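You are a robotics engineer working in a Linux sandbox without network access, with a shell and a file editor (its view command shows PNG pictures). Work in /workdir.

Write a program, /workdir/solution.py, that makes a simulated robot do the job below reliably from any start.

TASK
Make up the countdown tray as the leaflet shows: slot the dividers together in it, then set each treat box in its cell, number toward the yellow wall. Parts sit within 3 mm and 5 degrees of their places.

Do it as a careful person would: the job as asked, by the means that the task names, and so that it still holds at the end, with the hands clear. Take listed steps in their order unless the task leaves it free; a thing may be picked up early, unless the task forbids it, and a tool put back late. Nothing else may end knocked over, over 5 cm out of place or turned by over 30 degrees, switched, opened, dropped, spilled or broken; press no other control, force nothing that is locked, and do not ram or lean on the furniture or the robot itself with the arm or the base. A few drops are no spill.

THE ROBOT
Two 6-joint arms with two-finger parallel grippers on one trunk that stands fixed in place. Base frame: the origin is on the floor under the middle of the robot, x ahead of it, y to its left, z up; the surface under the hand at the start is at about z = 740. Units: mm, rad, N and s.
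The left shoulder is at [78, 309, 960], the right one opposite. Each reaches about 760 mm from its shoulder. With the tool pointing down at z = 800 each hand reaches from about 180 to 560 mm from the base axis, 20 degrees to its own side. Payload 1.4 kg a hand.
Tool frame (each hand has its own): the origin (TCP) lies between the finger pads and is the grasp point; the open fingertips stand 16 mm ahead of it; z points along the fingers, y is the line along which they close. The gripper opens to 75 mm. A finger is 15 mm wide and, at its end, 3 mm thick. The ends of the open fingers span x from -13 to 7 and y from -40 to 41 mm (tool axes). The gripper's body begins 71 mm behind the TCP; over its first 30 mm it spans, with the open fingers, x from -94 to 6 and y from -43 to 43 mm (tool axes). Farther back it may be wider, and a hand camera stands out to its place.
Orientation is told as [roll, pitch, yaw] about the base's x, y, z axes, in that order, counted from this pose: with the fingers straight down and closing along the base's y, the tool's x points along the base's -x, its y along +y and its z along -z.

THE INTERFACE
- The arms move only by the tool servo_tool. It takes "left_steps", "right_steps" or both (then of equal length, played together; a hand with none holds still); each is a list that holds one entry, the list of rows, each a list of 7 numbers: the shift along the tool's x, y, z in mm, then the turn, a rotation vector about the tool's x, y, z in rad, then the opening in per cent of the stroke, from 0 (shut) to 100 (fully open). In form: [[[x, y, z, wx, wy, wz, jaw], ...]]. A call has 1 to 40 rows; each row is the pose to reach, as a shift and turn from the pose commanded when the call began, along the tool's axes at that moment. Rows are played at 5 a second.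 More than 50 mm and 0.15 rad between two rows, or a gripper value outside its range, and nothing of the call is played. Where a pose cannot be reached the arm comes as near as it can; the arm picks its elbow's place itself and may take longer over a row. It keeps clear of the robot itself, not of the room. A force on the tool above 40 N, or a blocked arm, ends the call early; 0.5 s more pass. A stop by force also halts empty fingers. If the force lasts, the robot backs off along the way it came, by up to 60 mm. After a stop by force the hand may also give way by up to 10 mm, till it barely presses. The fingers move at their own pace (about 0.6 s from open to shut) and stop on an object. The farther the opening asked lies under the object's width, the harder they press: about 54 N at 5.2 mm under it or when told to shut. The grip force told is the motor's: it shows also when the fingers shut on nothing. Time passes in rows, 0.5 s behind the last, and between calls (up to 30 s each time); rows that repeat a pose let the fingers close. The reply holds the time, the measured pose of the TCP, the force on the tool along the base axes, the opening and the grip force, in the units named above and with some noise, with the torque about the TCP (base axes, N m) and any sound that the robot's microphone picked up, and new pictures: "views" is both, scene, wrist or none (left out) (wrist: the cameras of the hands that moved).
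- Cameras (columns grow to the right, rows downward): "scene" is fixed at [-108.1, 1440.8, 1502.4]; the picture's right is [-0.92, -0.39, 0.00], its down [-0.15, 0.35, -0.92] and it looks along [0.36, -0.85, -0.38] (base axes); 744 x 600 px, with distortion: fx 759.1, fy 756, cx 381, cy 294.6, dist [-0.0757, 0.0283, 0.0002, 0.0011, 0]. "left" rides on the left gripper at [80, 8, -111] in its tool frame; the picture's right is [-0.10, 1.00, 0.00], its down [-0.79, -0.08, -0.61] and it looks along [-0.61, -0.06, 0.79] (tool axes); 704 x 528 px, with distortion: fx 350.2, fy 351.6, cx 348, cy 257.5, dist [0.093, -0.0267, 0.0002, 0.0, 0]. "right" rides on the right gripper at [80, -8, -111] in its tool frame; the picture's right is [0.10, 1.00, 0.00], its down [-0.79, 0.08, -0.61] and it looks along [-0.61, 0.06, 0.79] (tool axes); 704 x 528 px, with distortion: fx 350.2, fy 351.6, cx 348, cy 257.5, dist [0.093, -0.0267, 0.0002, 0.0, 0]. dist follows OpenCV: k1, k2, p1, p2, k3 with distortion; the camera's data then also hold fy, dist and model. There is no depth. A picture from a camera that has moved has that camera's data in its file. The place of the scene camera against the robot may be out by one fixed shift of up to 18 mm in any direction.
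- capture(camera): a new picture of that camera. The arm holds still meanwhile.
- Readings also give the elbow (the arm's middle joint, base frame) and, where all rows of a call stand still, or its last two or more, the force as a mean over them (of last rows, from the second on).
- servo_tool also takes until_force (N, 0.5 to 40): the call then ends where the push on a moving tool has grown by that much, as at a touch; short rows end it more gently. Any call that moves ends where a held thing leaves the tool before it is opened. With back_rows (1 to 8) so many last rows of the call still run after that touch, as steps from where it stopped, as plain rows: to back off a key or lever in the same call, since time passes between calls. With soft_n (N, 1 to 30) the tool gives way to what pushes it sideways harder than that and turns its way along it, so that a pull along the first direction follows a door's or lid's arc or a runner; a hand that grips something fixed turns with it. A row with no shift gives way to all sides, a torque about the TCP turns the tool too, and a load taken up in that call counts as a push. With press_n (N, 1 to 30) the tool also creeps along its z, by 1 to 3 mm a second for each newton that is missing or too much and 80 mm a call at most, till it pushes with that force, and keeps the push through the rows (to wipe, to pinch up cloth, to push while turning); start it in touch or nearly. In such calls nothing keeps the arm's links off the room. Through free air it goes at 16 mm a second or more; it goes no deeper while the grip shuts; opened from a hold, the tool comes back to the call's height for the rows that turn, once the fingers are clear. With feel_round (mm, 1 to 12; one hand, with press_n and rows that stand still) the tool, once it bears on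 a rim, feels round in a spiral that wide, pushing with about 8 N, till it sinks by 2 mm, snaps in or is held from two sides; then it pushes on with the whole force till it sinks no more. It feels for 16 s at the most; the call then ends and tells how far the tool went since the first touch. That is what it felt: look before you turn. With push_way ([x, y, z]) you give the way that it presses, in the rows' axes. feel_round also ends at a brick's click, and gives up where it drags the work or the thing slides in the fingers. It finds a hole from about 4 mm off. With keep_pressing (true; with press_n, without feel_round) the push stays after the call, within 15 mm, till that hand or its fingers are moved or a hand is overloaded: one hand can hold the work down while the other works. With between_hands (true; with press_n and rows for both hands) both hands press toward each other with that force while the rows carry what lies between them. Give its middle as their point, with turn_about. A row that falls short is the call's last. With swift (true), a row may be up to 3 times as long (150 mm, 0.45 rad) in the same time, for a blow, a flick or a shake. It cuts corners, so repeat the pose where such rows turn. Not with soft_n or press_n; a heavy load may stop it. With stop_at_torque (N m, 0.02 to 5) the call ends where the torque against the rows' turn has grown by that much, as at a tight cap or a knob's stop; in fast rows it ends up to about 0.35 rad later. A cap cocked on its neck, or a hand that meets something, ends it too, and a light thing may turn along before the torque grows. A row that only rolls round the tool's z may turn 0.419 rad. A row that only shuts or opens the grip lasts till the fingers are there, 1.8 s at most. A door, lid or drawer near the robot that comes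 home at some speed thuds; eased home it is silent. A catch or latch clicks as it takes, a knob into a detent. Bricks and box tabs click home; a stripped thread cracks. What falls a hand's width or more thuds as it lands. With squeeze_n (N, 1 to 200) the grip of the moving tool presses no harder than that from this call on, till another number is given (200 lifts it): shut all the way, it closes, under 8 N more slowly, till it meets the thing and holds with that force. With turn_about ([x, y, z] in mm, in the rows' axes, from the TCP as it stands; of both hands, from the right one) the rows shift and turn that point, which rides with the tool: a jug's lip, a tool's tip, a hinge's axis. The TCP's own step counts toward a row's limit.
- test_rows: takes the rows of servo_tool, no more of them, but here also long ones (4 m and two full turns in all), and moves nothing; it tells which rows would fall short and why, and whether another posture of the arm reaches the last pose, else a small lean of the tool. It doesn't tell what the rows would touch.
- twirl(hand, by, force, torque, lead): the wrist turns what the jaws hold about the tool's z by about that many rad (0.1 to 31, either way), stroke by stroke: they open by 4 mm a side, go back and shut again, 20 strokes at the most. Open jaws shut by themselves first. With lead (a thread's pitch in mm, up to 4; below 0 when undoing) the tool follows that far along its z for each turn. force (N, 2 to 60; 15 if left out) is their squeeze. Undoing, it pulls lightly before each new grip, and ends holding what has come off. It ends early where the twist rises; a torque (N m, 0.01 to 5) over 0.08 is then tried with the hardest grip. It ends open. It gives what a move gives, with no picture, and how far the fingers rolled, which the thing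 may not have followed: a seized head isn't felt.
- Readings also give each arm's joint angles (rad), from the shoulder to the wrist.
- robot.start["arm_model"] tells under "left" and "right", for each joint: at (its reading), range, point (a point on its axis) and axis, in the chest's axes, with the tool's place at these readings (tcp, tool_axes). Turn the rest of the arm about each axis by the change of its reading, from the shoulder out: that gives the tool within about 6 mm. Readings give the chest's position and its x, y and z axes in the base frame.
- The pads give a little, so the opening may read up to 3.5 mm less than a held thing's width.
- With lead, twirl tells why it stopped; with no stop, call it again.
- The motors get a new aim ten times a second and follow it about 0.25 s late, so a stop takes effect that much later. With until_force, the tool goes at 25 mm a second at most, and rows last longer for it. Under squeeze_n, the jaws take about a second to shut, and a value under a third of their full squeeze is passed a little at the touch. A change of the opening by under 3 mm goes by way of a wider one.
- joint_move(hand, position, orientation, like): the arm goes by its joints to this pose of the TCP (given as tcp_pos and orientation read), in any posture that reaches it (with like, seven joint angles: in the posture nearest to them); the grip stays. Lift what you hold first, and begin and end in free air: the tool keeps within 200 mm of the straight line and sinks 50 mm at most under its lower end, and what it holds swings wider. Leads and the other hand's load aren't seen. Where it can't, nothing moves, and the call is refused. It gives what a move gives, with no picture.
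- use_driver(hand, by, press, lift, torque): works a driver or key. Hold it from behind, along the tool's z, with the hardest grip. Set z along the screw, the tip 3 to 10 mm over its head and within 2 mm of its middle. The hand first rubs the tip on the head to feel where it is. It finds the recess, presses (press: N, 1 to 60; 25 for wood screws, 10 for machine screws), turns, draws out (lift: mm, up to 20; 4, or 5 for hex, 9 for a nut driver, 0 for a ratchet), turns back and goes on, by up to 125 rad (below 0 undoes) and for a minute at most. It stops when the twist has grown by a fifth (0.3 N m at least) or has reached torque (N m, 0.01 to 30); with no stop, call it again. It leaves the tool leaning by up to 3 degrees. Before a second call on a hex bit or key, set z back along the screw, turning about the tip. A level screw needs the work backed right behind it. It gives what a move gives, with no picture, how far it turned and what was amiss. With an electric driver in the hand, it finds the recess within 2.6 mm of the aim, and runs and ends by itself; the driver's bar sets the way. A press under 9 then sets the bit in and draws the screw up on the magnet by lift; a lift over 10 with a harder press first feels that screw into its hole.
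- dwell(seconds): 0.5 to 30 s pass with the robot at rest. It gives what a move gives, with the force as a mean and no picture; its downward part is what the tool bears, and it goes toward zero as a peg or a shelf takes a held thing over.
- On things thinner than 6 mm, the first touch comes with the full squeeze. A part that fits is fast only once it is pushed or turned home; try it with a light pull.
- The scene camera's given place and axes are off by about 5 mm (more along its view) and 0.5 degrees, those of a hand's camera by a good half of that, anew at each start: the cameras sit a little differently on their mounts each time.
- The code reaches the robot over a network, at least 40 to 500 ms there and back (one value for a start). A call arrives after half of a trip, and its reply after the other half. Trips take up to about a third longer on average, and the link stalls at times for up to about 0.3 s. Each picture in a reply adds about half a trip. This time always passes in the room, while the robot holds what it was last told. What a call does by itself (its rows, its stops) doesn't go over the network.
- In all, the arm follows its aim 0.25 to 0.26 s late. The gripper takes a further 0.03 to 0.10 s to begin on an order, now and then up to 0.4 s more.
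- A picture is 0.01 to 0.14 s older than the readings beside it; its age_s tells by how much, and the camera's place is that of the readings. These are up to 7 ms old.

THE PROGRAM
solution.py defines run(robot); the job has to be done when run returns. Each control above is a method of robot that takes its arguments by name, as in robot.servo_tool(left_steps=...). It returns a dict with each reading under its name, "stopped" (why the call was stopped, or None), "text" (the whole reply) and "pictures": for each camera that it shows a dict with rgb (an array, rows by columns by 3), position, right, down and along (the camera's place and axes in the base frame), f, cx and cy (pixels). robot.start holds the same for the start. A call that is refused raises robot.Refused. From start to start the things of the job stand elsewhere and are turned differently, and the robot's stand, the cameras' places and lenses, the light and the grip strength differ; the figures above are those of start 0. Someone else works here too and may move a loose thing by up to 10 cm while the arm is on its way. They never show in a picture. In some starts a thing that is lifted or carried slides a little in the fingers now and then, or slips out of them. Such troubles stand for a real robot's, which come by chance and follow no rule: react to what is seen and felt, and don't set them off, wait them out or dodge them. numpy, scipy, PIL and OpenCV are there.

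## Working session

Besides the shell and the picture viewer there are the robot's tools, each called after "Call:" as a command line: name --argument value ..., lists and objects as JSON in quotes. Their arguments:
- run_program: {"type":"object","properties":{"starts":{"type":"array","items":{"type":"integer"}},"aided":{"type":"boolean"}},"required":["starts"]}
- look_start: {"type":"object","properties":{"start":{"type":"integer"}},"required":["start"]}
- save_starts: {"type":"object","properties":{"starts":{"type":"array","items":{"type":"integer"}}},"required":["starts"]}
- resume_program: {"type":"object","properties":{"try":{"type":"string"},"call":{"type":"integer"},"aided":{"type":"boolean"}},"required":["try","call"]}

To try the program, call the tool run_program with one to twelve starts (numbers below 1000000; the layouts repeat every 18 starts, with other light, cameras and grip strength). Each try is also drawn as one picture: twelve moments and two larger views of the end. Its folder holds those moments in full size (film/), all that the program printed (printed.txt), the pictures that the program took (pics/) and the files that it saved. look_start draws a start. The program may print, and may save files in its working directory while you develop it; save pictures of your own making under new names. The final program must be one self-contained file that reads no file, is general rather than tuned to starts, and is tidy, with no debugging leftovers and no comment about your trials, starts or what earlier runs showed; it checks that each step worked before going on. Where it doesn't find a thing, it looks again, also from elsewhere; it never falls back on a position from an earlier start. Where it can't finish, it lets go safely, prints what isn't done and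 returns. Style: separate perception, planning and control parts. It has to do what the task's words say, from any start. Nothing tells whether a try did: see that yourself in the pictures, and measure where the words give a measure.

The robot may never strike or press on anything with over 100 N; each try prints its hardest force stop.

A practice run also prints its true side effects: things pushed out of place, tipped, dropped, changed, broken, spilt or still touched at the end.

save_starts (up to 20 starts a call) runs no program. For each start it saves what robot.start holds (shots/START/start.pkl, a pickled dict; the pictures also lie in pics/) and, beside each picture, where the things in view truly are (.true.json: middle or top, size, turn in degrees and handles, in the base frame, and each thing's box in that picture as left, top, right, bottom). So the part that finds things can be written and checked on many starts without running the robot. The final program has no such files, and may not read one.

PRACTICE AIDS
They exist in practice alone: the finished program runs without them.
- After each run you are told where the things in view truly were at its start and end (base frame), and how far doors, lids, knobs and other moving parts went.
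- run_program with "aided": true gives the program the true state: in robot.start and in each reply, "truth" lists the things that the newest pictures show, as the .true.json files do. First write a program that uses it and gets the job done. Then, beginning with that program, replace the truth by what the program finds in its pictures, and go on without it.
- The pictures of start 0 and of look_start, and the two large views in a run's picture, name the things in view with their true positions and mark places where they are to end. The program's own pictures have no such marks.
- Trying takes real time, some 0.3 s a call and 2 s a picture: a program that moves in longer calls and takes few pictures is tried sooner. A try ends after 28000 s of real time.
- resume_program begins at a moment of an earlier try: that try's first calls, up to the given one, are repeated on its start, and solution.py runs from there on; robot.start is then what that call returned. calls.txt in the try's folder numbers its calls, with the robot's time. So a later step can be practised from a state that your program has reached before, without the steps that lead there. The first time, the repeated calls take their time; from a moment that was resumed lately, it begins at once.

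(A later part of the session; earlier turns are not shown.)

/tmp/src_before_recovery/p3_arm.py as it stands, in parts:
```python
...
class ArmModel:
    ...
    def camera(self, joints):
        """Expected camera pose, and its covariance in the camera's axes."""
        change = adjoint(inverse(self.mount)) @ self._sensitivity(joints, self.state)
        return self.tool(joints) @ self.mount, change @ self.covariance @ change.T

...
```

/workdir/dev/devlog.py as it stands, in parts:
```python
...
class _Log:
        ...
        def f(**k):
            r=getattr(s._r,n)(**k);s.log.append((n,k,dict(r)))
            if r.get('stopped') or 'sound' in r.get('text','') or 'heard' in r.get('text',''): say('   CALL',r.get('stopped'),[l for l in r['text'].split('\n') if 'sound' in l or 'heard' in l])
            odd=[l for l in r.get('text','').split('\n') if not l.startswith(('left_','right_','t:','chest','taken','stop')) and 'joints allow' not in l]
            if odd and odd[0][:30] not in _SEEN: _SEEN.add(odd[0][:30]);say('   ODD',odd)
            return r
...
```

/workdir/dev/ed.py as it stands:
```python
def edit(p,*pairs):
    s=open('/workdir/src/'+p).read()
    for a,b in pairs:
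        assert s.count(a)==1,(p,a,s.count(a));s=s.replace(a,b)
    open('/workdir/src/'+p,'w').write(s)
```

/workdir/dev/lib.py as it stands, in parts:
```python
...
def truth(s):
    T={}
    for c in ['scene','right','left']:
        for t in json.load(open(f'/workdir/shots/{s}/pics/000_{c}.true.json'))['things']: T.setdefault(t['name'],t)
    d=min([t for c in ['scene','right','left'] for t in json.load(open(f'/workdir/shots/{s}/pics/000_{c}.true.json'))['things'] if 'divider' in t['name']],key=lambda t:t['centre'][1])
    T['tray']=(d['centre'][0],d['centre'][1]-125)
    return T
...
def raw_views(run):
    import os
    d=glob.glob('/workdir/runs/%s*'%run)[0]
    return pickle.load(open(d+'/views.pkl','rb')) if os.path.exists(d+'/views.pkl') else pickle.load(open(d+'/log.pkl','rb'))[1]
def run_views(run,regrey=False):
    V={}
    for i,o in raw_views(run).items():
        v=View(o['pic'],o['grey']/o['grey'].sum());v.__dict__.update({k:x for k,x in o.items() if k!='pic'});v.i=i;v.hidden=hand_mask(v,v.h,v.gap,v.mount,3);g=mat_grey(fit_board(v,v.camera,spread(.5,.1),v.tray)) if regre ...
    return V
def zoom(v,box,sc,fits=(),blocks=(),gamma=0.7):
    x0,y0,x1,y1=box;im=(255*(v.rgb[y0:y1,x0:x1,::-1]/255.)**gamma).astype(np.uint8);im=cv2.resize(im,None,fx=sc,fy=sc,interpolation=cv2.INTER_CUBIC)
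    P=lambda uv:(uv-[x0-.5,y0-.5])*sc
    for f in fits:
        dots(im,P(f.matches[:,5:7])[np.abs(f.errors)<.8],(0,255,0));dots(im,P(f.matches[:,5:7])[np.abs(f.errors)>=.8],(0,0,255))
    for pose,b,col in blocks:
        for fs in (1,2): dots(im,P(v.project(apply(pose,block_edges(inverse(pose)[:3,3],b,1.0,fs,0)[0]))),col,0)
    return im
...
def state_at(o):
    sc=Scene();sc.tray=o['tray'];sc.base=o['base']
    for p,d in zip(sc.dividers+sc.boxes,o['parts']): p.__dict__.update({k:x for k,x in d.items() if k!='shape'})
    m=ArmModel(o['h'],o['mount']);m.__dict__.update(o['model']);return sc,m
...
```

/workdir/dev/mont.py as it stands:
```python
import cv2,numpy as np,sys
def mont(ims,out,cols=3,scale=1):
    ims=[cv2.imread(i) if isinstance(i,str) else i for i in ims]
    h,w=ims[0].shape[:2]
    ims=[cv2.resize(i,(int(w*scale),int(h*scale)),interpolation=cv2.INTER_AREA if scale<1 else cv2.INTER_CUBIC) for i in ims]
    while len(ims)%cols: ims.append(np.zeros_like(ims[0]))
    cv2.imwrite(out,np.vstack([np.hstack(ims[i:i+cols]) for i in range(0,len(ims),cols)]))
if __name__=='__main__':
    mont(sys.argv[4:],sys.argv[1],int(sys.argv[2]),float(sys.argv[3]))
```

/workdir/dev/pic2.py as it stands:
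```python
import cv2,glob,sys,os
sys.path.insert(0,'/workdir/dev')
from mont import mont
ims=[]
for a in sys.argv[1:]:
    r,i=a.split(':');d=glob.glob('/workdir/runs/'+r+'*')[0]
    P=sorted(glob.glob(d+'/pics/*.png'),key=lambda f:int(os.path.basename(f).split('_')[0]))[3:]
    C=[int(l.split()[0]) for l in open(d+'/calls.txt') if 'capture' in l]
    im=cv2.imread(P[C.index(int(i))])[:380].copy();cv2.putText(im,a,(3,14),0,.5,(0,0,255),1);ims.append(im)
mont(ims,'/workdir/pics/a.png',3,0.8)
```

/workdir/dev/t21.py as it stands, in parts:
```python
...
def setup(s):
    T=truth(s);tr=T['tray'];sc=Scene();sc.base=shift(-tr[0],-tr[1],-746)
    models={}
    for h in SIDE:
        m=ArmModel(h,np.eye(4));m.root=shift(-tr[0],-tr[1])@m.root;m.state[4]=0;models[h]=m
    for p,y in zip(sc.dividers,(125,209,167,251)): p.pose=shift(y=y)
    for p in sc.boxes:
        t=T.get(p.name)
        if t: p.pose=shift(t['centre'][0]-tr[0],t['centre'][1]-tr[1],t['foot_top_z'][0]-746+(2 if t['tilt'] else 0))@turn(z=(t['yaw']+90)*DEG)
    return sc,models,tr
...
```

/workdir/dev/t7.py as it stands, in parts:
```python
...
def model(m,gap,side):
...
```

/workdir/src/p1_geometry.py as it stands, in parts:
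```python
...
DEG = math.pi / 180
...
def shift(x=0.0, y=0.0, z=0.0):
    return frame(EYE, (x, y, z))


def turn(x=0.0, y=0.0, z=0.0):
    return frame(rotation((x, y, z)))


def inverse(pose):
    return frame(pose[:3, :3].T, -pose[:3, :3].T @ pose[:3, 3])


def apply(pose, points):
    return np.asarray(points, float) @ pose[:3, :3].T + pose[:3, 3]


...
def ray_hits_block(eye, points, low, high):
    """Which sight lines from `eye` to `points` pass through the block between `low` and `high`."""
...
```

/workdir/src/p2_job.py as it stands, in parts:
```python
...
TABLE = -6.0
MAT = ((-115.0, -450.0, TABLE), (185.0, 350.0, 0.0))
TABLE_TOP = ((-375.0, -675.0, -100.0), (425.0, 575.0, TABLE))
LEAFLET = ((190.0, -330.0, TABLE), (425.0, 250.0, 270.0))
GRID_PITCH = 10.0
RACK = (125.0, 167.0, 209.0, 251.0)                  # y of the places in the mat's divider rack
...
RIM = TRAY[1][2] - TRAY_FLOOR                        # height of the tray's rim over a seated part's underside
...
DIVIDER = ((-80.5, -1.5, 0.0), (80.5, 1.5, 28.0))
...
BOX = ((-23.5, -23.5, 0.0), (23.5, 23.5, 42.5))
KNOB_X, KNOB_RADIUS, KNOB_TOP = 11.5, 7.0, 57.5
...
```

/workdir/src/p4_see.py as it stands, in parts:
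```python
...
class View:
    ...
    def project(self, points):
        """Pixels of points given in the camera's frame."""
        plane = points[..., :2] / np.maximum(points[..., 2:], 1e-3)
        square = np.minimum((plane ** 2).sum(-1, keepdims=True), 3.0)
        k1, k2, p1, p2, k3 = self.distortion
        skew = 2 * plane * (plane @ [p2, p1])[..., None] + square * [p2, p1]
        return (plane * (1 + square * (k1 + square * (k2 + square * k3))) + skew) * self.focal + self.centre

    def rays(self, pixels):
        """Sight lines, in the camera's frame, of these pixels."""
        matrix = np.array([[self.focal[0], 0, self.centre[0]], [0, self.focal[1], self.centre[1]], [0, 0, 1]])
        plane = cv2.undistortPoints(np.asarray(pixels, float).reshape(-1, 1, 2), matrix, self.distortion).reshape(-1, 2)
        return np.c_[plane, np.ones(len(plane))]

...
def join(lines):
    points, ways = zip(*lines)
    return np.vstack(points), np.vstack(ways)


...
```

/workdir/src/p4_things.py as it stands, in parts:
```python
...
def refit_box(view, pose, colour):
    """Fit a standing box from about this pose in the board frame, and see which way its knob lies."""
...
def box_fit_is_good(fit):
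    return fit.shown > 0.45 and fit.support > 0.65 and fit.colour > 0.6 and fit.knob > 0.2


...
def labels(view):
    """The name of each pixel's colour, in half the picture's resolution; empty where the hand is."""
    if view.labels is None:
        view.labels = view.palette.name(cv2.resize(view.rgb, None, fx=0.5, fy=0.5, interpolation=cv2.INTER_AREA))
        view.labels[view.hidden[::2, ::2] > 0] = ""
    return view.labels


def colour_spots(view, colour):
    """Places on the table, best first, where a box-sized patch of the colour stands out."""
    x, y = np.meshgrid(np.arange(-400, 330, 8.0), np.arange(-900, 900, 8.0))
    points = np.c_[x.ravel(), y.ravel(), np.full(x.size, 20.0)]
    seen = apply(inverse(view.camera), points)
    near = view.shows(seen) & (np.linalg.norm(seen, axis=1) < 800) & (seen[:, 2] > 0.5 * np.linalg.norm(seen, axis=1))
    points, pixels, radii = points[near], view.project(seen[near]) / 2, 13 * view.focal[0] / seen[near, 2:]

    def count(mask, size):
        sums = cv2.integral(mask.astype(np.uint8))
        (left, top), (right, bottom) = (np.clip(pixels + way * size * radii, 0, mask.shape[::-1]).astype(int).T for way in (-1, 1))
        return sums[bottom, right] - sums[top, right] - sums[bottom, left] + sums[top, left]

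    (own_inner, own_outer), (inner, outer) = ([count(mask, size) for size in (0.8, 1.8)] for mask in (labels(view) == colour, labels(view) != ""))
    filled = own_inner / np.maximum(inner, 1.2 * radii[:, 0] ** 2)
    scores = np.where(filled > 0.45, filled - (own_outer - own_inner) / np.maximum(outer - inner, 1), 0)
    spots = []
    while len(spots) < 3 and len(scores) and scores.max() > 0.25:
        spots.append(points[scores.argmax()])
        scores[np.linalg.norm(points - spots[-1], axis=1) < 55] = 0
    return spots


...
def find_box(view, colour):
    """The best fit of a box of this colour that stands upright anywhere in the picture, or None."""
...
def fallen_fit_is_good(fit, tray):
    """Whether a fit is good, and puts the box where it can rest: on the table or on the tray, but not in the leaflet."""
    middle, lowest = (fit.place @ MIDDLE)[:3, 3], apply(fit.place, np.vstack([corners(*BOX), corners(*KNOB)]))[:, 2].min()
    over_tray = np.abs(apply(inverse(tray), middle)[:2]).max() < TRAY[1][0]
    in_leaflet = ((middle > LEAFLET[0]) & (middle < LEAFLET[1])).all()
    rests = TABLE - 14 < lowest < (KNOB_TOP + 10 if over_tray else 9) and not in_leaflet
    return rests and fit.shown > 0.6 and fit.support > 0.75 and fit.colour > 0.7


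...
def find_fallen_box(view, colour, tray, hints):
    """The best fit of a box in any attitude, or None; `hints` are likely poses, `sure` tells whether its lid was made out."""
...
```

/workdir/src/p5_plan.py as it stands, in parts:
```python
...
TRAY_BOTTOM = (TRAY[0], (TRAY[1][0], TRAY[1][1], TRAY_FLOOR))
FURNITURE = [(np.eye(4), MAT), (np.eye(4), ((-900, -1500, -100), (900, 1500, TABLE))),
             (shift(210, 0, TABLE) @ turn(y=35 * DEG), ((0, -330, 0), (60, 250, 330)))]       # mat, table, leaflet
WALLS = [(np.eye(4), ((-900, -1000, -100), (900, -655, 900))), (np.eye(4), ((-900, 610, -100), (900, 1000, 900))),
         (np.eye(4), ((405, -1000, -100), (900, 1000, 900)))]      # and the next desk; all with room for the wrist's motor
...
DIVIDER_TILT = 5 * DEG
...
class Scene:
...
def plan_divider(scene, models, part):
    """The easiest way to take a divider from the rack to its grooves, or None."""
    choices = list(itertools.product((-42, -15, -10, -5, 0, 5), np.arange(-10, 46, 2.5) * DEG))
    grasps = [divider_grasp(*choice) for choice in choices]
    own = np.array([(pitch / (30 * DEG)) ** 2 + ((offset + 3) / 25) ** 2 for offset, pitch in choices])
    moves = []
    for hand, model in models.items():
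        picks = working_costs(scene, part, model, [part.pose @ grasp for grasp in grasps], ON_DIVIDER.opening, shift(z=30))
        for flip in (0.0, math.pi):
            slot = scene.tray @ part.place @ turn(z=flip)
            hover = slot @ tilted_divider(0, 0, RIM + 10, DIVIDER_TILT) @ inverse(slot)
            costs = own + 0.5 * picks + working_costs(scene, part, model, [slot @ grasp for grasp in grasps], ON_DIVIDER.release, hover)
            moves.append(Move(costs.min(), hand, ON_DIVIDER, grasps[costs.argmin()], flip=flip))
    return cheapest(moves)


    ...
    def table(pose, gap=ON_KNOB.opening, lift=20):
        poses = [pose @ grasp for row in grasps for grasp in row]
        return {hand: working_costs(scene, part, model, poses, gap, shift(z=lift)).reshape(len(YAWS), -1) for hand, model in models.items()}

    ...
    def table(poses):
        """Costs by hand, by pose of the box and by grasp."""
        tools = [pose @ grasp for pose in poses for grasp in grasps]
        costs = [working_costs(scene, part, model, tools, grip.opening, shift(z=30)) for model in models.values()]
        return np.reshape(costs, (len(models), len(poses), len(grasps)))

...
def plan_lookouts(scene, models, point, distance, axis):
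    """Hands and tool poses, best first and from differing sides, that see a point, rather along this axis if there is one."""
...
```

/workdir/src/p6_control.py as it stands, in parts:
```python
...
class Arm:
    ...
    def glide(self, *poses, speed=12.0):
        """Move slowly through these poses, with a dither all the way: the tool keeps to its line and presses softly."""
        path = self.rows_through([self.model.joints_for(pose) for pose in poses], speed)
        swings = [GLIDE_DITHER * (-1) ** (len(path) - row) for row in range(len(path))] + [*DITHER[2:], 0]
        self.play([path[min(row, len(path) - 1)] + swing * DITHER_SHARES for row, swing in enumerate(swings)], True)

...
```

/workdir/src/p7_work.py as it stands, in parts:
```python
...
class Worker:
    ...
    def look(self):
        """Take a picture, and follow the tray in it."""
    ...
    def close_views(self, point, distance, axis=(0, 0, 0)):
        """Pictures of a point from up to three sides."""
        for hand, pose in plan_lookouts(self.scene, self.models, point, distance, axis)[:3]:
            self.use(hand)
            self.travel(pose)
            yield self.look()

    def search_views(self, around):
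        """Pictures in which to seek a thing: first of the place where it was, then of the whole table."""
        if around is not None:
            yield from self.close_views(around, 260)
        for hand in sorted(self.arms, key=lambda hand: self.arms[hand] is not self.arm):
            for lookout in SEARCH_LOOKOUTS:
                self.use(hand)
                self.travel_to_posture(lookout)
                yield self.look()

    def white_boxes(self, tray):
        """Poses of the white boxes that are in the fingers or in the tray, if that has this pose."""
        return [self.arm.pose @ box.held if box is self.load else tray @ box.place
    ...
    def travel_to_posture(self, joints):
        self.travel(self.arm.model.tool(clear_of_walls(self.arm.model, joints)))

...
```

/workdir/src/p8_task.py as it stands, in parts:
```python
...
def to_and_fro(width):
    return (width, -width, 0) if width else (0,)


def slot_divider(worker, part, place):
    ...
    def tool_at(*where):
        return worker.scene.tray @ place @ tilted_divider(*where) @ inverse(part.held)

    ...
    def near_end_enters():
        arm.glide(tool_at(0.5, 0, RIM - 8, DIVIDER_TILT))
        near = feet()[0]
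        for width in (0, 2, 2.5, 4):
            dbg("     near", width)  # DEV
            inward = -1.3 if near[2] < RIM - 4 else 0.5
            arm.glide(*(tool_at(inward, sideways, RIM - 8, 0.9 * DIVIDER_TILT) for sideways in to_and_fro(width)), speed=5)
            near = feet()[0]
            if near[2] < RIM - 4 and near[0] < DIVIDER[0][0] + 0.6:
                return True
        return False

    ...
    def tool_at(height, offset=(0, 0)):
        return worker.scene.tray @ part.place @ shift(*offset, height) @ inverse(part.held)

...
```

```bash
cd /workdir; cat > /tmp/e.py <<'E'
import sys;sys.path.insert(0,'/workdir/dev')
from ed import edit
edit('p5_plan.py',
('''    """The easiest way to take a divider from the rack to its grooves, or None."""
''','''    """The easiest way to take a divider from the rack to its grooves with its near end in the camera's view, or None."""
'''),
('''        for flip in (0.0, math.pi):
''','''        ends = np.array([apply(inverse(grasp @ model.mount), (DIVIDER[0][0], 0, DIVIDER[1][2])) for grasp in grasps])
        unseen = 15 * np.maximum(-ends[:, 1] / ends[:, 2] - 0.53, 0)
        for flip in (0.0, math.pi):
'''),
('''            costs = own + 0.5 * picks + working_costs''','''            costs = own + unseen + 0.5 * picks + working_costs'''))
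edit('p8_task.py',
('''            inward = -1.3 if near[2] < RIM - 4 else 0.5
            arm.glide(*(tool_at(inward, sideways, RIM - 8, 0.9 * DIVIDER_TILT) for sideways in to_and_fro(width)), speed=5)
''','''            inward = -1.3 if near[2] < RIM - 4 else 0.5
            middle = -np.clip(near[1], -1.5, 1.5) if width > 2 else 0       # makes up for where it has been deflected to
            arm.glide(*(tool_at(inward, middle + aside, RIM - 8, 0.9 * DIVIDER_TILT) for aside in to_and_fro(width)), speed=5)
'''))
E
python /tmp/e.py
sed -i 's/m=ArmModel(h,np.eye(4));/m=ArmModel(h,frame(squared_up([[-0.097*SIDE[h],-0.787,-0.609],[0.995,-0.077*SIDE[h],-0.06*SIDE[h]],[0,-0.612,0.791]]),(80,8*SIDE[h],-111.5)));/' dev/t21.py
(python dev/t21.py 0 1 2 3 5 | grep -v "^   " > /tmp/o1 &  python dev/t21.py 6 7 10 12 15 | grep -v "^   " > /tmp/o2; wait; cat /tmp/o1 /tmp/o2); python dev/pic2.py 017_start121:{3,5,7,14,16,30,38,128,155}
```

```text
0 (530.0, 45.0) ['l2.5 p30 o-3 h51', 'l1.2 p15 o-9 h67', 'l1.4 p20 o-4 h67', 'l1.2 p20 o-4 h67']
1 (480.0, -155.0) ['r1.3 p7 o-15 h51', 'r1.6 p20 o-4 h67', 'r1.2 p20 o-4 h67', 'r2.0 p28 o2 h67']
2 (530.0, -5.0) ['l3.2 p38 o-8 h51', 'l1.5 p20 o-4 h67', 'l1.8 p28 o2 h67', 'l1.4 p20 o-4 h67']
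3 (480.0, -55.0) ['r1.8 p22 o-4 h51', 'l1.3 p15 o-9 h67', 'l1.9 p25 o2 h67', 'l1.4 p20 o-4 h67']
5 (530.0, 145.0) ['l1.5 p15 o-9 h51', 'l1.2 p7 o-15 h67', 'l1.2 p20 o-4 h67', 'l1.1 p20 o-4 h67']
6 (530.0, 195.0) ['l1.5 p7 o-15 h51', 'l1.3 p7 o-15 h67', 'l1.1 p20 o-4 h67', 'l1.1 p20 o-4 h67']
7 (530.0, 95.0) ['l1.9 p22 o-4 h51', 'l1.2 p7 o-15 h67', 'l1.2 p20 o-4 h67', 'l1.2 p20 o-4 h67']
10 (480.0, -5.0) ['l1.6 p20 o-4 h51', 'l1.1 p15 o-9 h67', 'l1.4 p20 o-4 h67', 'l1.2 p20 o-4 h67']
12 (480.0, 45.0) ['l1.3 p15 o-9 h51', 'l1.1 p7 o-15 h67', 'l1.2 p20 o-4 h67', 'l1.2 p20 o-4 h67']
15 (480.0, 95.0) ['l1.2 p7 o-15 h51', 'l1.1 p7 o-15 h67', 'l1.2 p20 o-4 h67', 'l1.1 p20 o-4 h67']
```

View /workdir/pics/a.png

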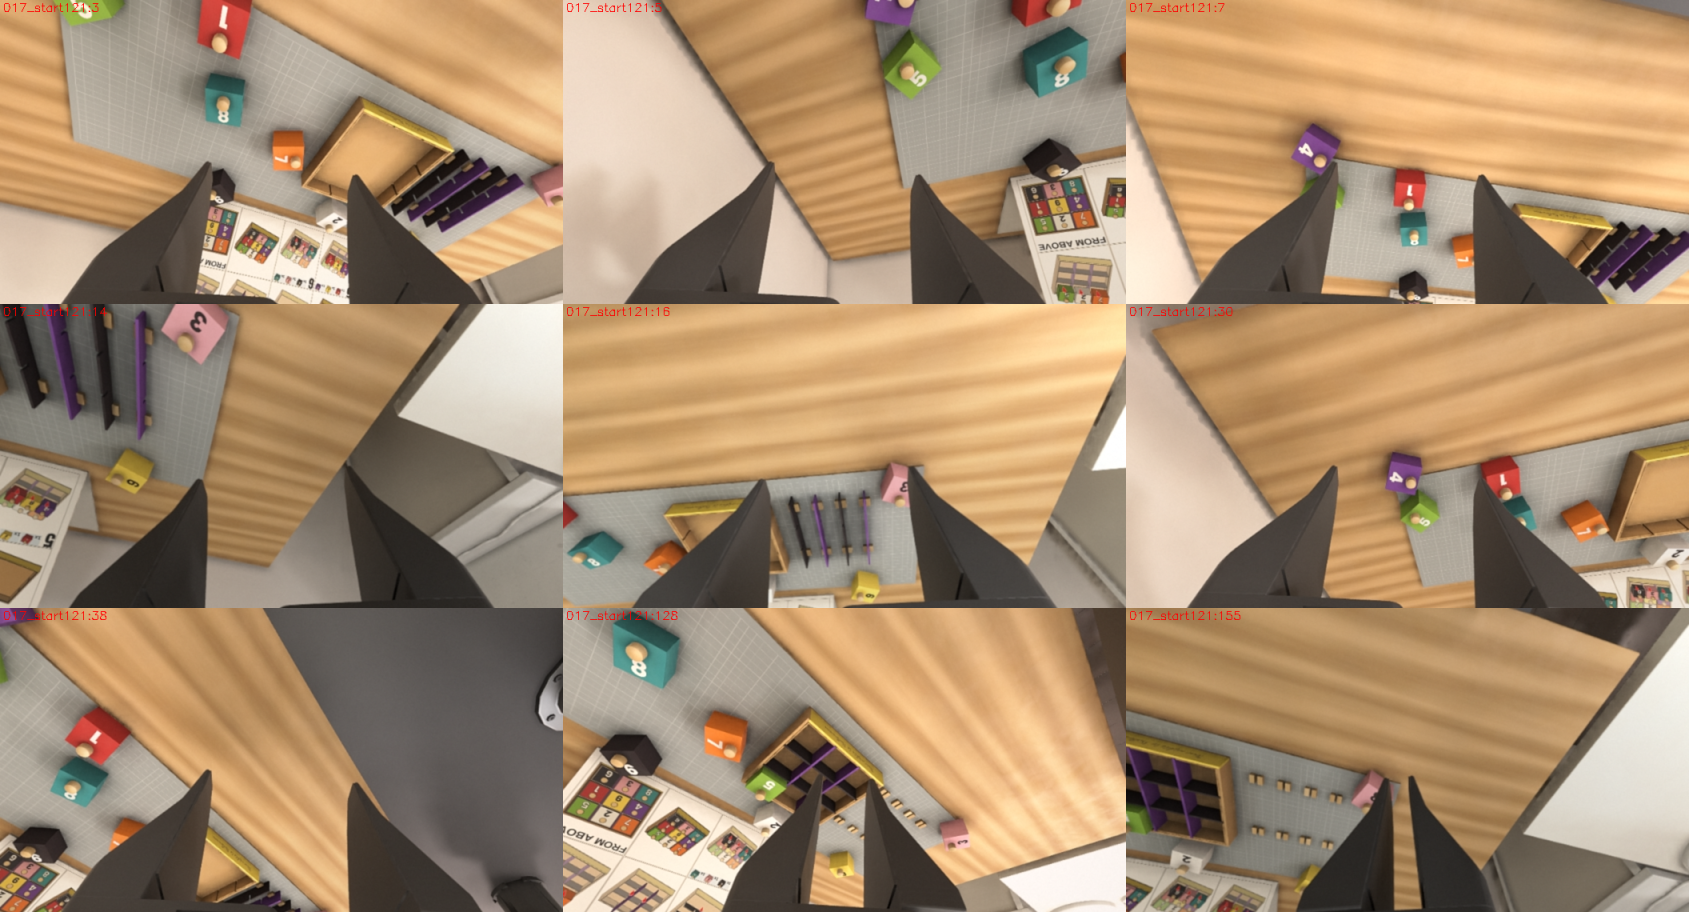

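```bash
cd /workdir; cat > /tmp/e.py <<'E'
import sys;sys.path.insert(0,'/workdir/dev')
from ed import edit
edit('p4_things.py',
('''def colour_spots(view, colour):''','''def in_leaflet(points):
    """Which places lie so far behind the leaflet's foot that what shows there is its print."""
    return ((points[..., :2] > np.add(LEAFLET[0][:2], 25)) & (points[..., :2] < np.add(LEAFLET[1][:2], (0, -25)))).all(-1)


def colour_spots(view, colour):'''),
('''    points = np.c_[x.ravel(), y.ravel(), np.full(x.size, 20.0)]
    seen = apply(inverse(view.camera), points)
''','''    points = np.c_[x.ravel(), y.ravel(), np.full(x.size, 20.0)]
    points = points[~in_leaflet(points)]
    seen = apply(inverse(view.camera), points)
'''),
('''    return fit.shown > 0.45 and fit.support > 0.65 and fit.colour > 0.6 and fit.knob > 0.2
''','''    return fit.shown > 0.45 and fit.support > 0.65 and fit.colour > 0.6 and fit.knob > 0.2 and not in_leaflet(fit.place[:3, 3])
'''),
('''    in_leaflet = ((middle > LEAFLET[0]) & (middle < LEAFLET[1])).all()
    rests = TABLE - 14 < lowest < (KNOB_TOP + 10 if over_tray else 9) and not in_leaflet
''','''    rests = TABLE - 14 < lowest < (KNOB_TOP + 10 if over_tray else 9) and not in_leaflet(middle)
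'''))
edit('p7_work.py',
('''        """Pictures in which to seek a thing: first of the place where it was, then of the whole table."""
        if around is not None:
            yield from self.close_views(around, 260)
''','''        """Pictures in which to seek a thing: of the place where it was, of the whole table, and of the strip behind the tray."""
        behind_tray = apply(self.scene.tray, (140, 0, 20))
        yield from self.close_views(behind_tray if around is None else around, 260)
'''),
('''                self.travel_to_posture(lookout)
                yield self.look()
''','''                self.travel_to_posture(lookout)
                yield self.look()
        if around is not None:
            yield from self.close_views(behind_tray, 260)
'''))
E
python /tmp/e.py; cat > dev/t67.py <<'E'
exec(open('/workdir/dev/lib.py').read())
V=run_views('017_start121')
for i,v in V.items():
    if i>156 or v.caller not in('survey','search_views','close_views'): continue
    P=shift(140,16)@turn(z=-14*DEG);g=refit_box(v,P,'white');f=find_box(v,'white');h=find_fallen_box(v,'white',v.tray,[])
    print(i,'true: sh %.2f sup %.2f col %.2f knob %.2f'%(g.shown,g.support,g.colour,g.knob),[s[:2].tolist() for s in colour_spots(v,'white')],f and f.place[:3,3].round(),h and h.place[:3,3].round())
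o=raw_views('017_start121')[20];sc,m=state_at(o);o2=raw_views('017_start121')[16];_,m2=state_at(o2)
for h,p in plan_lookouts(sc,{m.hand:m,m2.hand:m2},np.array([140,0,20.]),260,np.zeros(3))[:3]: print(h,(p@m.mount)[:3,3])
E
python dev/t67.py
```

```text
5 true: sh 0.00 sup 0.00 col 0.00 knob 0.00 [[120.0, -684.0], [208.0, -140.0], [208.0, -252.0]] None None
7 true: sh 0.00 sup 0.00 col 0.00 knob 0.00 [[200.0, -772.0], [-112.0, -668.0], [208.0, -140.0]] None None
9 true: sh 0.00 sup 0.00 col 0.00 knob 0.00 [[-168.0, -684.0], [232.0, -676.0], [-392.0, -532.0]] None None
14 true: sh 0.00 sup 0.00 col 0.00 knob 0.00 [[-8.0, 596.0], [72.0, 588.0], [208.0, 156.0]] None None
16 true: sh 0.42 sup 1.15 col 1.00 knob 0.00 [[-176.0, 580.0], [208.0, 148.0], [208.0, 36.0]] None None
18 true: sh 0.00 sup 0.00 col 0.00 knob 0.00 [[208.0, 156.0], [-200.0, 596.0], [24.0, 580.0]] None None
20 true: sh 0.53 sup 0.98 col 1.00 knob 0.00 [[-256.0, 444.0], [208.0, -84.0], [-344.0, 372.0]] None None
22 true: sh 0.64 sup 0.93 col 0.97 knob 0.00 [[136.0, 12.0], [208.0, 124.0], [216.0, -668.0]] None [97.  4. 39.]
24 true: sh 0.02 sup 0.00 col 0.00 knob 0.00 [[208.0, -148.0], [208.0, 4.0], [208.0, -244.0]] None None
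26 true: sh 0.00 sup 0.00 col 0.00 knob 0.00 [[208.0, -252.0], [-16.0, -692.0], [128.0, -684.0]] None None
28 true: sh 0.00 sup 0.00 col 0.00 knob 0.00 [[-304.0, -692.0], [-400.0, -548.0], [-224.0, -684.0]] None None
30 true: sh 0.83 sup 0.67 col 0.94 knob 0.57 [[136.0, 4.0], [-384.0, -628.0], [208.0, -84.0]] None None
32 true: sh 0.78 sup 0.96 col 1.00 knob 0.63 [[208.0, -132.0], [208.0, -60.0], [152.0, 12.0]] None None
34 true: sh 1.00 sup 0.49 col 1.00 knob 0.90 [[136.0, 12.0], [320.0, 508.0], [104.0, 532.0]] None None
36 true: sh 1.00 sup 0.61 col 0.94 knob 0.71 [[144.0, 12.0]] None None
38 true: sh 0.00 sup 0.00 col 0.00 knob 0.00 [[208.0, -140.0], [208.0, -260.0]] None None
128 true: sh 0.67 sup 0.87 col 1.00 knob 0.44 [[208.0, -140.0], [208.0, -84.0], [136.0, 4.0]] None None
130 true: sh 1.00 sup 0.76 col 1.00 knob 0.55 [[200.0, -668.0], [128.0, 4.0], [208.0, -44.0]] None None
132 true: sh 0.01 sup 0.00 col 0.00 knob 0.00 [[208.0, -140.0], [208.0, 4.0], [208.0, -84.0]] None None
134 true: sh 0.00 sup 0.00 col 0.00 knob 0.00 [[136.0, -684.0], [208.0, -252.0], [32.0, -684.0]] None None
136 true: sh 0.00 sup 0.00 col 0.00 knob 0.00 [[184.0, -692.0], [-232.0, -684.0], [-392.0, -548.0]] None None
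138 true: sh 0.85 sup 0.58 col 0.91 knob 0.60 [[208.0, -132.0], [-384.0, -628.0], [208.0, -76.0]] None None
140 true: sh 0.00 sup 0.00 col 0.00 knob 0.00 [] None None
142 true: sh 0.43 sup 0.75 col 0.91 knob 0.00 [[152.0, 12.0], [208.0, -140.0], [208.0, -84.0]] None None
145 true: sh 1.00 sup 0.75 col 1.00 knob 0.49 [[-368.0, -196.0], [208.0, 28.0], [208.0, 148.0]] None None
147 true: sh 1.00 sup 0.98 col 0.92 knob 0.54 [[128.0, 572.0], [208.0, 132.0], [136.0, 12.0]] None None
149 true: sh 1.00 sup 1.21 col 0.97 knob 0.77 [[136.0, 36.0], [112.0, 580.0], [240.0, 804.0]] None None
151 true: sh 0.00 sup 0.00 col 0.00 knob 0.00 [[56.0, 596.0], [-16.0, 652.0], [-112.0, 604.0]] None None
153 true: sh 0.00 sup 0.00 col 0.00 knob 0.00 [[-208.0, 588.0], [0.0, 588.0], [256.0, 588.0]] None None
155 true: sh 1.00 sup 0.95 col 0.94 knob 0.49 [[136.0, 28.0], [208.0, 156.0], [208.0, -100.0]] [142.  16.  -0.] None
left [-15.4  140.07 177.87]
left [-68.93 -10.84 177.87]
right [ -14.52 -166.58  146.38]
```

```bash
cd /workdir; cat > dev/t68.py <<'E'
exec(open('/workdir/dev/lib.py').read())
V=run_views('017_start121');ims=[];lab=[]
for i in (32,34,36,147,149,157):
    v=V[i];P=shift(140,16)@turn(z=-14*DEG);g=refit_box(v,P,'white');print(i,g.place[:3,3],g.support,g.inliers,len(g.errors),v.palette.grey)
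    c=v.project(apply(inverse(v.camera)@P,(0,0,22))).astype(int);c=np.clip(c,80,v.size-80)
    b=(c[0]-80,c[1]-80,c[0]+80,c[1]+80)
    ims.append(zoom(v,b,2,[g],[(g.pose,BOX,(255,0,0))],1.0))
    m=(labels(v)=='white')[b[1]//2:b[1]//2+80,b[0]//2:b[0]//2+80].astype(np.uint8)*255
    lab.append(cv2.cvtColor(cv2.resize(m,None,fx=4,fy=4,interpolation=0),cv2.COLOR_GRAY2BGR))
mont(ims+lab,'pics/a.png',6,1)
E
python dev/t68.py
```

```text
32 [137.69  17.     0.04] 0.9583333333333334 69 71 [148.45 140.47 127.79]
34 [138.38  16.74  -0.09] 0.4891304347826087 45 63 [149.69 143.03 130.49]
36 [138.17  16.41   0.01] 0.6086956521739131 56 76 [203.02 193.69 179.22]
147 [137.53  17.25  -0.  ] 0.9782608695652174 90 97 [171.91 168.92 158.62]
149 [137.75  17.5    0.  ] 1.2065217391304348 111 120 [194.79 191.95 180.44]
157 [138.03  17.29  -0.33] 1.2205882352941178 83 87 [145.08 142.15 132.65]
```

View /workdir/pics/a.png

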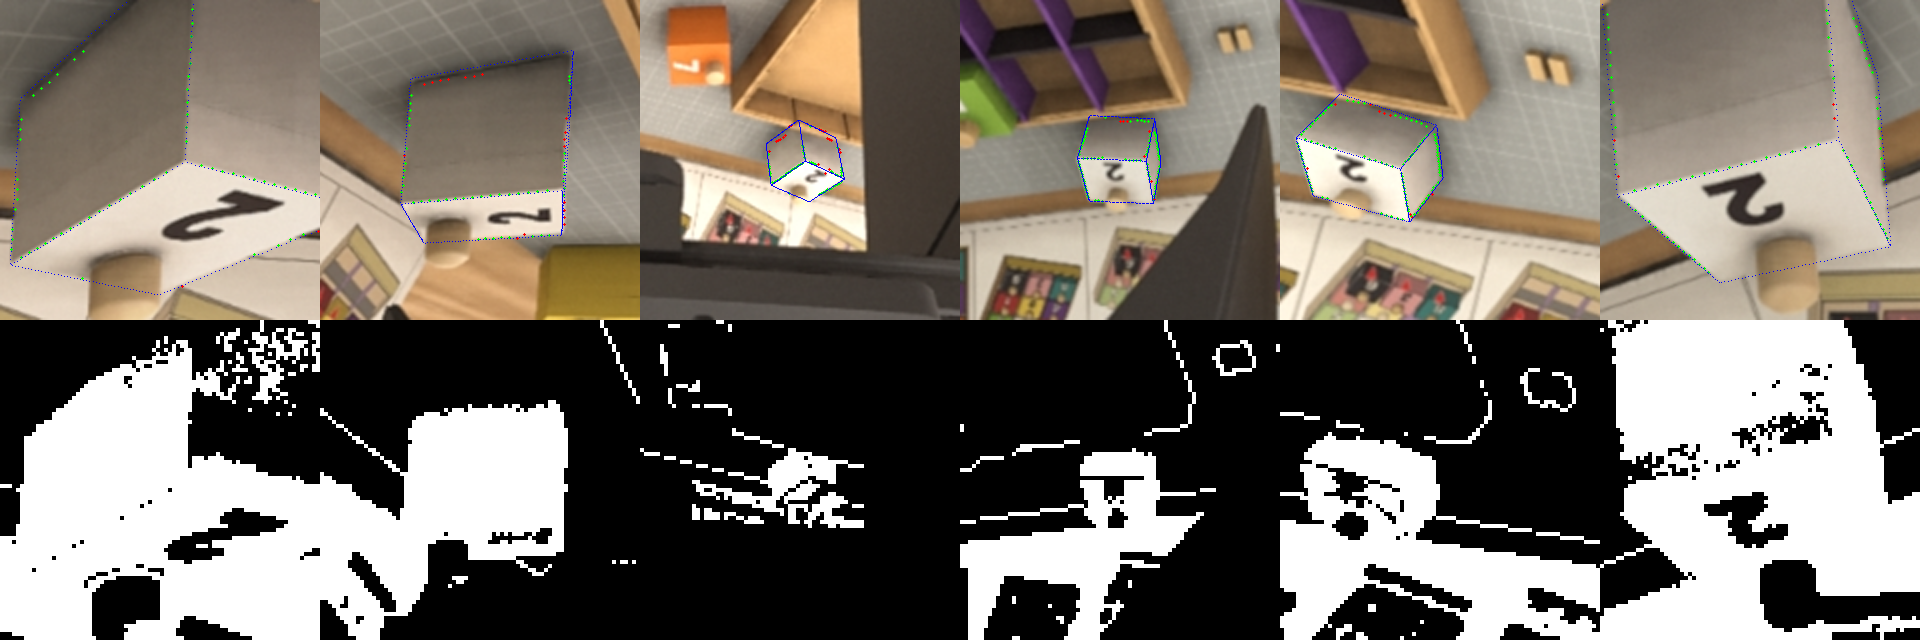

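```bash
cd /workdir; cat > /tmp/e.py <<'E'
import sys;sys.path.insert(0,'/workdir/dev')
from ed import edit
edit('p2_job.py',
('''LEAFLET = ((190.0, -330.0, TABLE), (425.0, 250.0, 270.0))
''','''LEAFLET = ((190.0, -330.0, TABLE), (425.0, 250.0, 270.0))          # the room that it takes up ...
SHEET_POSE, SHEET = shift(210, 0, TABLE) @ turn(y=35 * DEG), ((0, -330, 0), (60, 250, 330))      # ... and its slanted sheet
'''))
edit('p5_plan.py',
('''FURNITURE = [(np.eye(4), MAT), (np.eye(4), ((-900, -1500, -100), (900, 1500, TABLE))),
             (shift(210, 0, TABLE) @ turn(y=35 * DEG), ((0, -330, 0), (60, 250, 330)))]       # mat, table, leaflet
''','''FURNITURE = [(np.eye(4), MAT), (np.eye(4), ((-900, -1500, -100), (900, 1500, TABLE))), (SHEET_POSE, SHEET)]
'''))
edit('p4_things.py',
('''    """The name of each pixel's colour, in half the picture's resolution; empty where the hand is."""
''','''    """The name of each pixel's colour, in half the picture's resolution; empty for the hand and for white backdrops."""
'''),
('''        view.labels[view.hidden[::2, ::2] > 0] = ""
''','''        pixels = np.argwhere(np.ones(view.labels.shape))[:, ::-1] * 2 + 0.5
        eye, far = view.camera[:3, 3], apply(view.camera, 2000 * view.rays(pixels))
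        on_sheet = ray_hits_block(apply(inverse(SHEET_POSE), eye), apply(inverse(SHEET_POSE), far), *SHEET)
        backdrop = (on_sheet | ~ray_hits_block(eye, far, *TABLE_TOP)).reshape(view.labels.shape)
        view.labels[(view.hidden[::2, ::2] > 0) | backdrop & (view.labels == "white")] = ""
'''))
E
python /tmp/e.py; python dev/t67.py | awk '$4>0.6'
```

```text
22 true: sh 0.64 sup 0.93 col 0.97 knob 0.00 [[136.0, 12.0]] None [147.  27.  -8.]
30 true: sh 0.83 sup 0.67 col 0.94 knob 0.57 [[136.0, 4.0]] [139.  18.  -0.] None
32 true: sh 0.78 sup 0.96 col 1.00 knob 0.63 [[152.0, 12.0], [168.0, 68.0]] [138.  17.   0.] None
34 true: sh 1.00 sup 0.49 col 1.00 knob 0.90 [[136.0, 12.0], [144.0, 68.0]] None None
36 true: sh 1.00 sup 0.61 col 0.94 knob 0.71 [[144.0, 12.0]] None None
128 true: sh 0.67 sup 0.87 col 1.00 knob 0.44 [[144.0, 12.0], [-352.0, 396.0], [-248.0, 428.0]] [138.  17.  -0.] [144.  20.  -4.]
130 true: sh 1.00 sup 0.76 col 1.00 knob 0.55 [[152.0, 12.0]] None [142.  21.  -3.]
138 true: sh 0.85 sup 0.58 col 0.91 knob 0.60 [[152.0, 4.0]] None None
145 true: sh 1.00 sup 0.75 col 1.00 knob 0.49 [[192.0, -4.0], [-368.0, -204.0], [112.0, 20.0]] [137.  18.   0.] [133.  18.   3.]
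147 true: sh 1.00 sup 0.98 col 0.92 knob 0.54 [[144.0, 20.0]] None [139.  17.  -0.]
149 true: sh 1.00 sup 1.21 col 0.97 knob 0.77 [[136.0, 36.0]] [138.  18.  -0.] [138.  17.   0.]
155 true: sh 1.00 sup 0.95 col 0.94 knob 0.49 [[136.0, 28.0], [168.0, -20.0]] [138.  17.  -0.] [142.  16.  -1.]
left [-15.4  140.07 177.87]
left [-68.93 -10.84 177.87]
```

```bash
cd /workdir; cat > dev/t69.py <<'E'
exec(open('/workdir/dev/lib.py').read())
import os
for d in sorted(glob.glob('runs/01[0137]_*')+glob.glob('runs/016*'))[int(sys.argv[1])::2]:
    run=os.path.basename(d);s=int(run.split('start')[1])
    try: V=run_views(run)
    except Exception as e: continue
    T=truth(s%18);tr=T['tray'];out=[]
    ref=[v for i,v in V.items() if i>18][0].parts
    for p in ref[4:]:
        t=T.get(p['name']);xy=np.array(t['centre'][:2])-tr if t else p['pose'][:2,3]
        fits=[f for f in (find_box(v,p['colour']) for v in V.values() if v.caller=='survey') if f]
        ok=sum(np.linalg.norm(f.place[:2,3]-xy)<10 for f in fits);bad=[f.place[:2,3].round().tolist() for f in fits if np.linalg.norm(f.place[:2,3]-xy)>=10]
        out.append('%s%d'%(p['colour'][0],ok)+(str(bad) if bad else ''))
    print('L%d'%(s%18),run,' '.join(out),flush=True)
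E
python dev/t69.py 0 > /tmp/o1 & python dev/t69.py 1 > /tmp/o2; wait; cat /tmp/o1 /tmp/o2 | sort -V
```

```text
L0 011_start72 g0 w2 o3 r4 y3 p2 b2 p2 t1
L1 010_start55 g3 w2 o2 r4 y3 p2 b3 p2 t2
L1 011_start73 g3 w2 o2 r4 y2 p2 b3 p2 t2
L1 013_start91 g4 w2 o2 r4 y2 p2 b3 p2 t2
L4 011_start76 g3 w2 o3 r4 y1 p1 b2 p3 t3
L5 011_start77 g3 w3 o0 r2 y3 p4 b0 p3 t3
L5 013_start95 g3 w3 o0 r1 y3 p4 b0 p4 t3
L6 010_start60 g4 w2 o1 r0 y2 p4 b3 p3 t4
L7 010_start61 g2 w1 o1 r1 y3 p3 b2 p1 t1
L7 016_start115 g2 w1 o1 r1 y3 p3 b2 p1 t1
L8 010_start62 g3 w0 o2 r2 y3 p2 b3 p1 t1
L8 011_start80 g3 w1 o2 r2 y3 p2 b3 p1 t1
L8 013_start98 g3 w1 o2 r2 y3 p2 b3 p1 t1
L9 010_start63 g3 w1[[167.0, 220.0]] o2 r4 y2 p2 b3 p2 t3
L9 016_start117 g3 w1 o2 r4 y2 p2 b3 p2 t3
L11 010_start65 g4 w2 o2 r3 y3 p1 b2 p3 t2
L11 016_start119 g4 w2 o2 r3 y4 p1 b2 p3 t2
L13 017_start121 g2 w0 o2 r2 y3 p2 b3 p3 t4
L15 017_start123 g4 w2 o2 r1 y3 p2 b3 p1 t2
L17 017_start125 g3 w2 o0 r1 y3 p2 b1 p2 t2Traceback (most recent call last):
  File "/workdir/dev/t69.py", line 8, in <module>
    ref=[v for i,v in V.items() if i>18][0].parts
        ~~~~~~~~~~~~~~~~~~~~~~~~~~~~~~~~^^^
IndexError: list index out of range
```

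```bash
cd /workdir; awk '$1>=196 && $1<=212' runs/017_start120/debug.txt | cut -c1-130 | tr -s ' '; awk '$1>=140 && $1<=157' runs/017_start120/debug.txt | cut -c1-130 | tr -s ' '; grep -h "set down" runs/01[67]*/debug.txt | awk '{print}' | tr -d '[]' | awk '{printf "%s,%s,%s  ",$4,$5,$6} END{print ""}'
```

```text
 196 look True 839 tray 140 178 [2.38 1.78] -0.73
 196 seated yellow shown 1.00 sup 1.19 col 1.00 knob 0.95 [ 0.24 -0.21 1.02 0.27 0.14 0.3 ]
 196 purple treat box
 196 plan right 32.0 3.1 pitch -10 [ 0. 0. 1. -176.13 -98.45 -6. ]
 199 look True 582 tray 0 0 [2.38 1.78] -0.73
 199 box shown 1.00 sup 0.79 col 1.00 knob 0.91 lead 1.00 [-0.34 -0.19 0.12 0.02 0.07 0.24]
 199 spot [(0.79, False, array([-248., -266., -6.])), (0.82, True, array([-248., -266., -5.]))]
 200 approach [-0.51 -0.34 0.6 ]
 201 gap 13.4
 203 look True 556 tray 125 147 [2.3 1.64] -0.61
 204 set down [ 1.35 1.13 18.43]
 206 plan left 32.0 0.7 pitch 8 False
 209 look True 354 tray 136 150 [2.09 1.97] -0.55
 209 box shown 1.00 sup 0.25 col 0.46 knob -0.08 lead 0.64 [ 0. -0.55 -0. 0. 0. 4.29]
 209 spot [(1.09, False, array([-164., -109., -6.])), (1.1, True, array([-164., -109., -6.]))]
 209 MOVED purple treat box [15.85 0.64 -0.12 0.01 -0.15 4.22]
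 209 plan left 32.0 0.7 pitch 8 False
 211 look True 375 tray 118 128 [2.13 1.95] -0.52
 211 box shown 1.00 sup 1.09 col 1.00 knob 0.99 lead 0.97 [-0.02 -0.06 0.02 -0.03 -0.01 -0.03]
 212 approach [ 1.12 -1.29 2.4 ]
 140 look True 626 tray 130 136 [2.29 1.54] -0.54
 140 seated white shown 1.00 sup 1.28 col 1.00 knob 0.88 [ 0.52 -0.86 0.1 -0.13 -0.15 -0. ]
 140 orange treat box
 140 plan right 32.0 3.6 pitch 16 [ 0. 0. 1. -165.02 -35.48 -6. ]
 143 look True 318 tray 0 0 [2.29 1.54] -0.54
 143 box shown 1.00 sup 1.48 col 0.97 knob 1.00 lead 1.76 [-1.6 1.5 2.06 0.11 3.11 -2.23]
 144 approach [-0.16 1.56 2.37]
 145 approach [ 0.63 -2.88 0.51]
 146 approach [ 0.34 -0.55 0.08]
 147 gap 13.4
 149 look True 239 tray 85 88 [2.23 1.35] -0.64
 150 set down [-0.81 -1.5 -0.26]
 152 plan left 32.0 1.2 pitch 16 False
 155 look True 418 tray 51 52 [2.23 1.35] -0.64
 155 box shown 1.00 sup 0.00 col 0.00 knob 0.22 lead 0.22 [ -0. 0. 0. 0. -0. -179.07]
 155 spot []
 155 SETBACK it is not where it was seen
 155 orange treat box
 155 SEARCH orange treat box [-165.02 -35.48 -6. ]
 157 look True 276 tray 210 216 [2.19 1.92] -0.51
 157 spot [(1.15, False, array([-156., 60., -6.])), (1.15, True, array([-156., 60., -6.]))]
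 157 found [-156.13 59.95 -5.86] [-0. 0. 1.] False
 157 plan left 32.0 1.2 pitch 16 False
-1.5,0.28,0.51  -0.52,0.56,-1.34  -0.51,1.,-0.44  -0.02,0.07,-0.3  -0.26,0.55,0.24  -1.7,0.79,0.73  1.1,0.84,0.05  -0.02,0.59,-0.22  -2.28,-1.11,0.39  1.76,-0.09,-0.18  0.02,-0.12,-0.66  -1.06,0.53,-0.06  2.12,0.45,0.46  -1.72,-0.76,-0.6  -0.98,-0.43,-0.58  1.66,1.5,0.14  -0.13,-1.03,0.37  -1.99,-0.02,0.15  -0.53,-1.43,0.4  -1.24,-0.35,-0.02  -0.81,-1.5,-0.26  1.35,1.13,18.43  1.43,0.45,-0.62  1.69,1.56,0.47  0.92,0.7,0.87  -0.5,-0.3,-1.83  -1.55,0.36,-0.09  1.4,0.89,14.54  1.81,1.54,14.31  4.25,1.57,13.63  3.57,1.22,13.69  3.12,0.88,14.13  3.21,-0.42,7.04  -3.47,0.08,0.5  1.33,-0.77,-1.08  -0.65,-1.13,-0.26  -1.15,-0.72,-0.14  -0.33,-1.12,-0.09  
```

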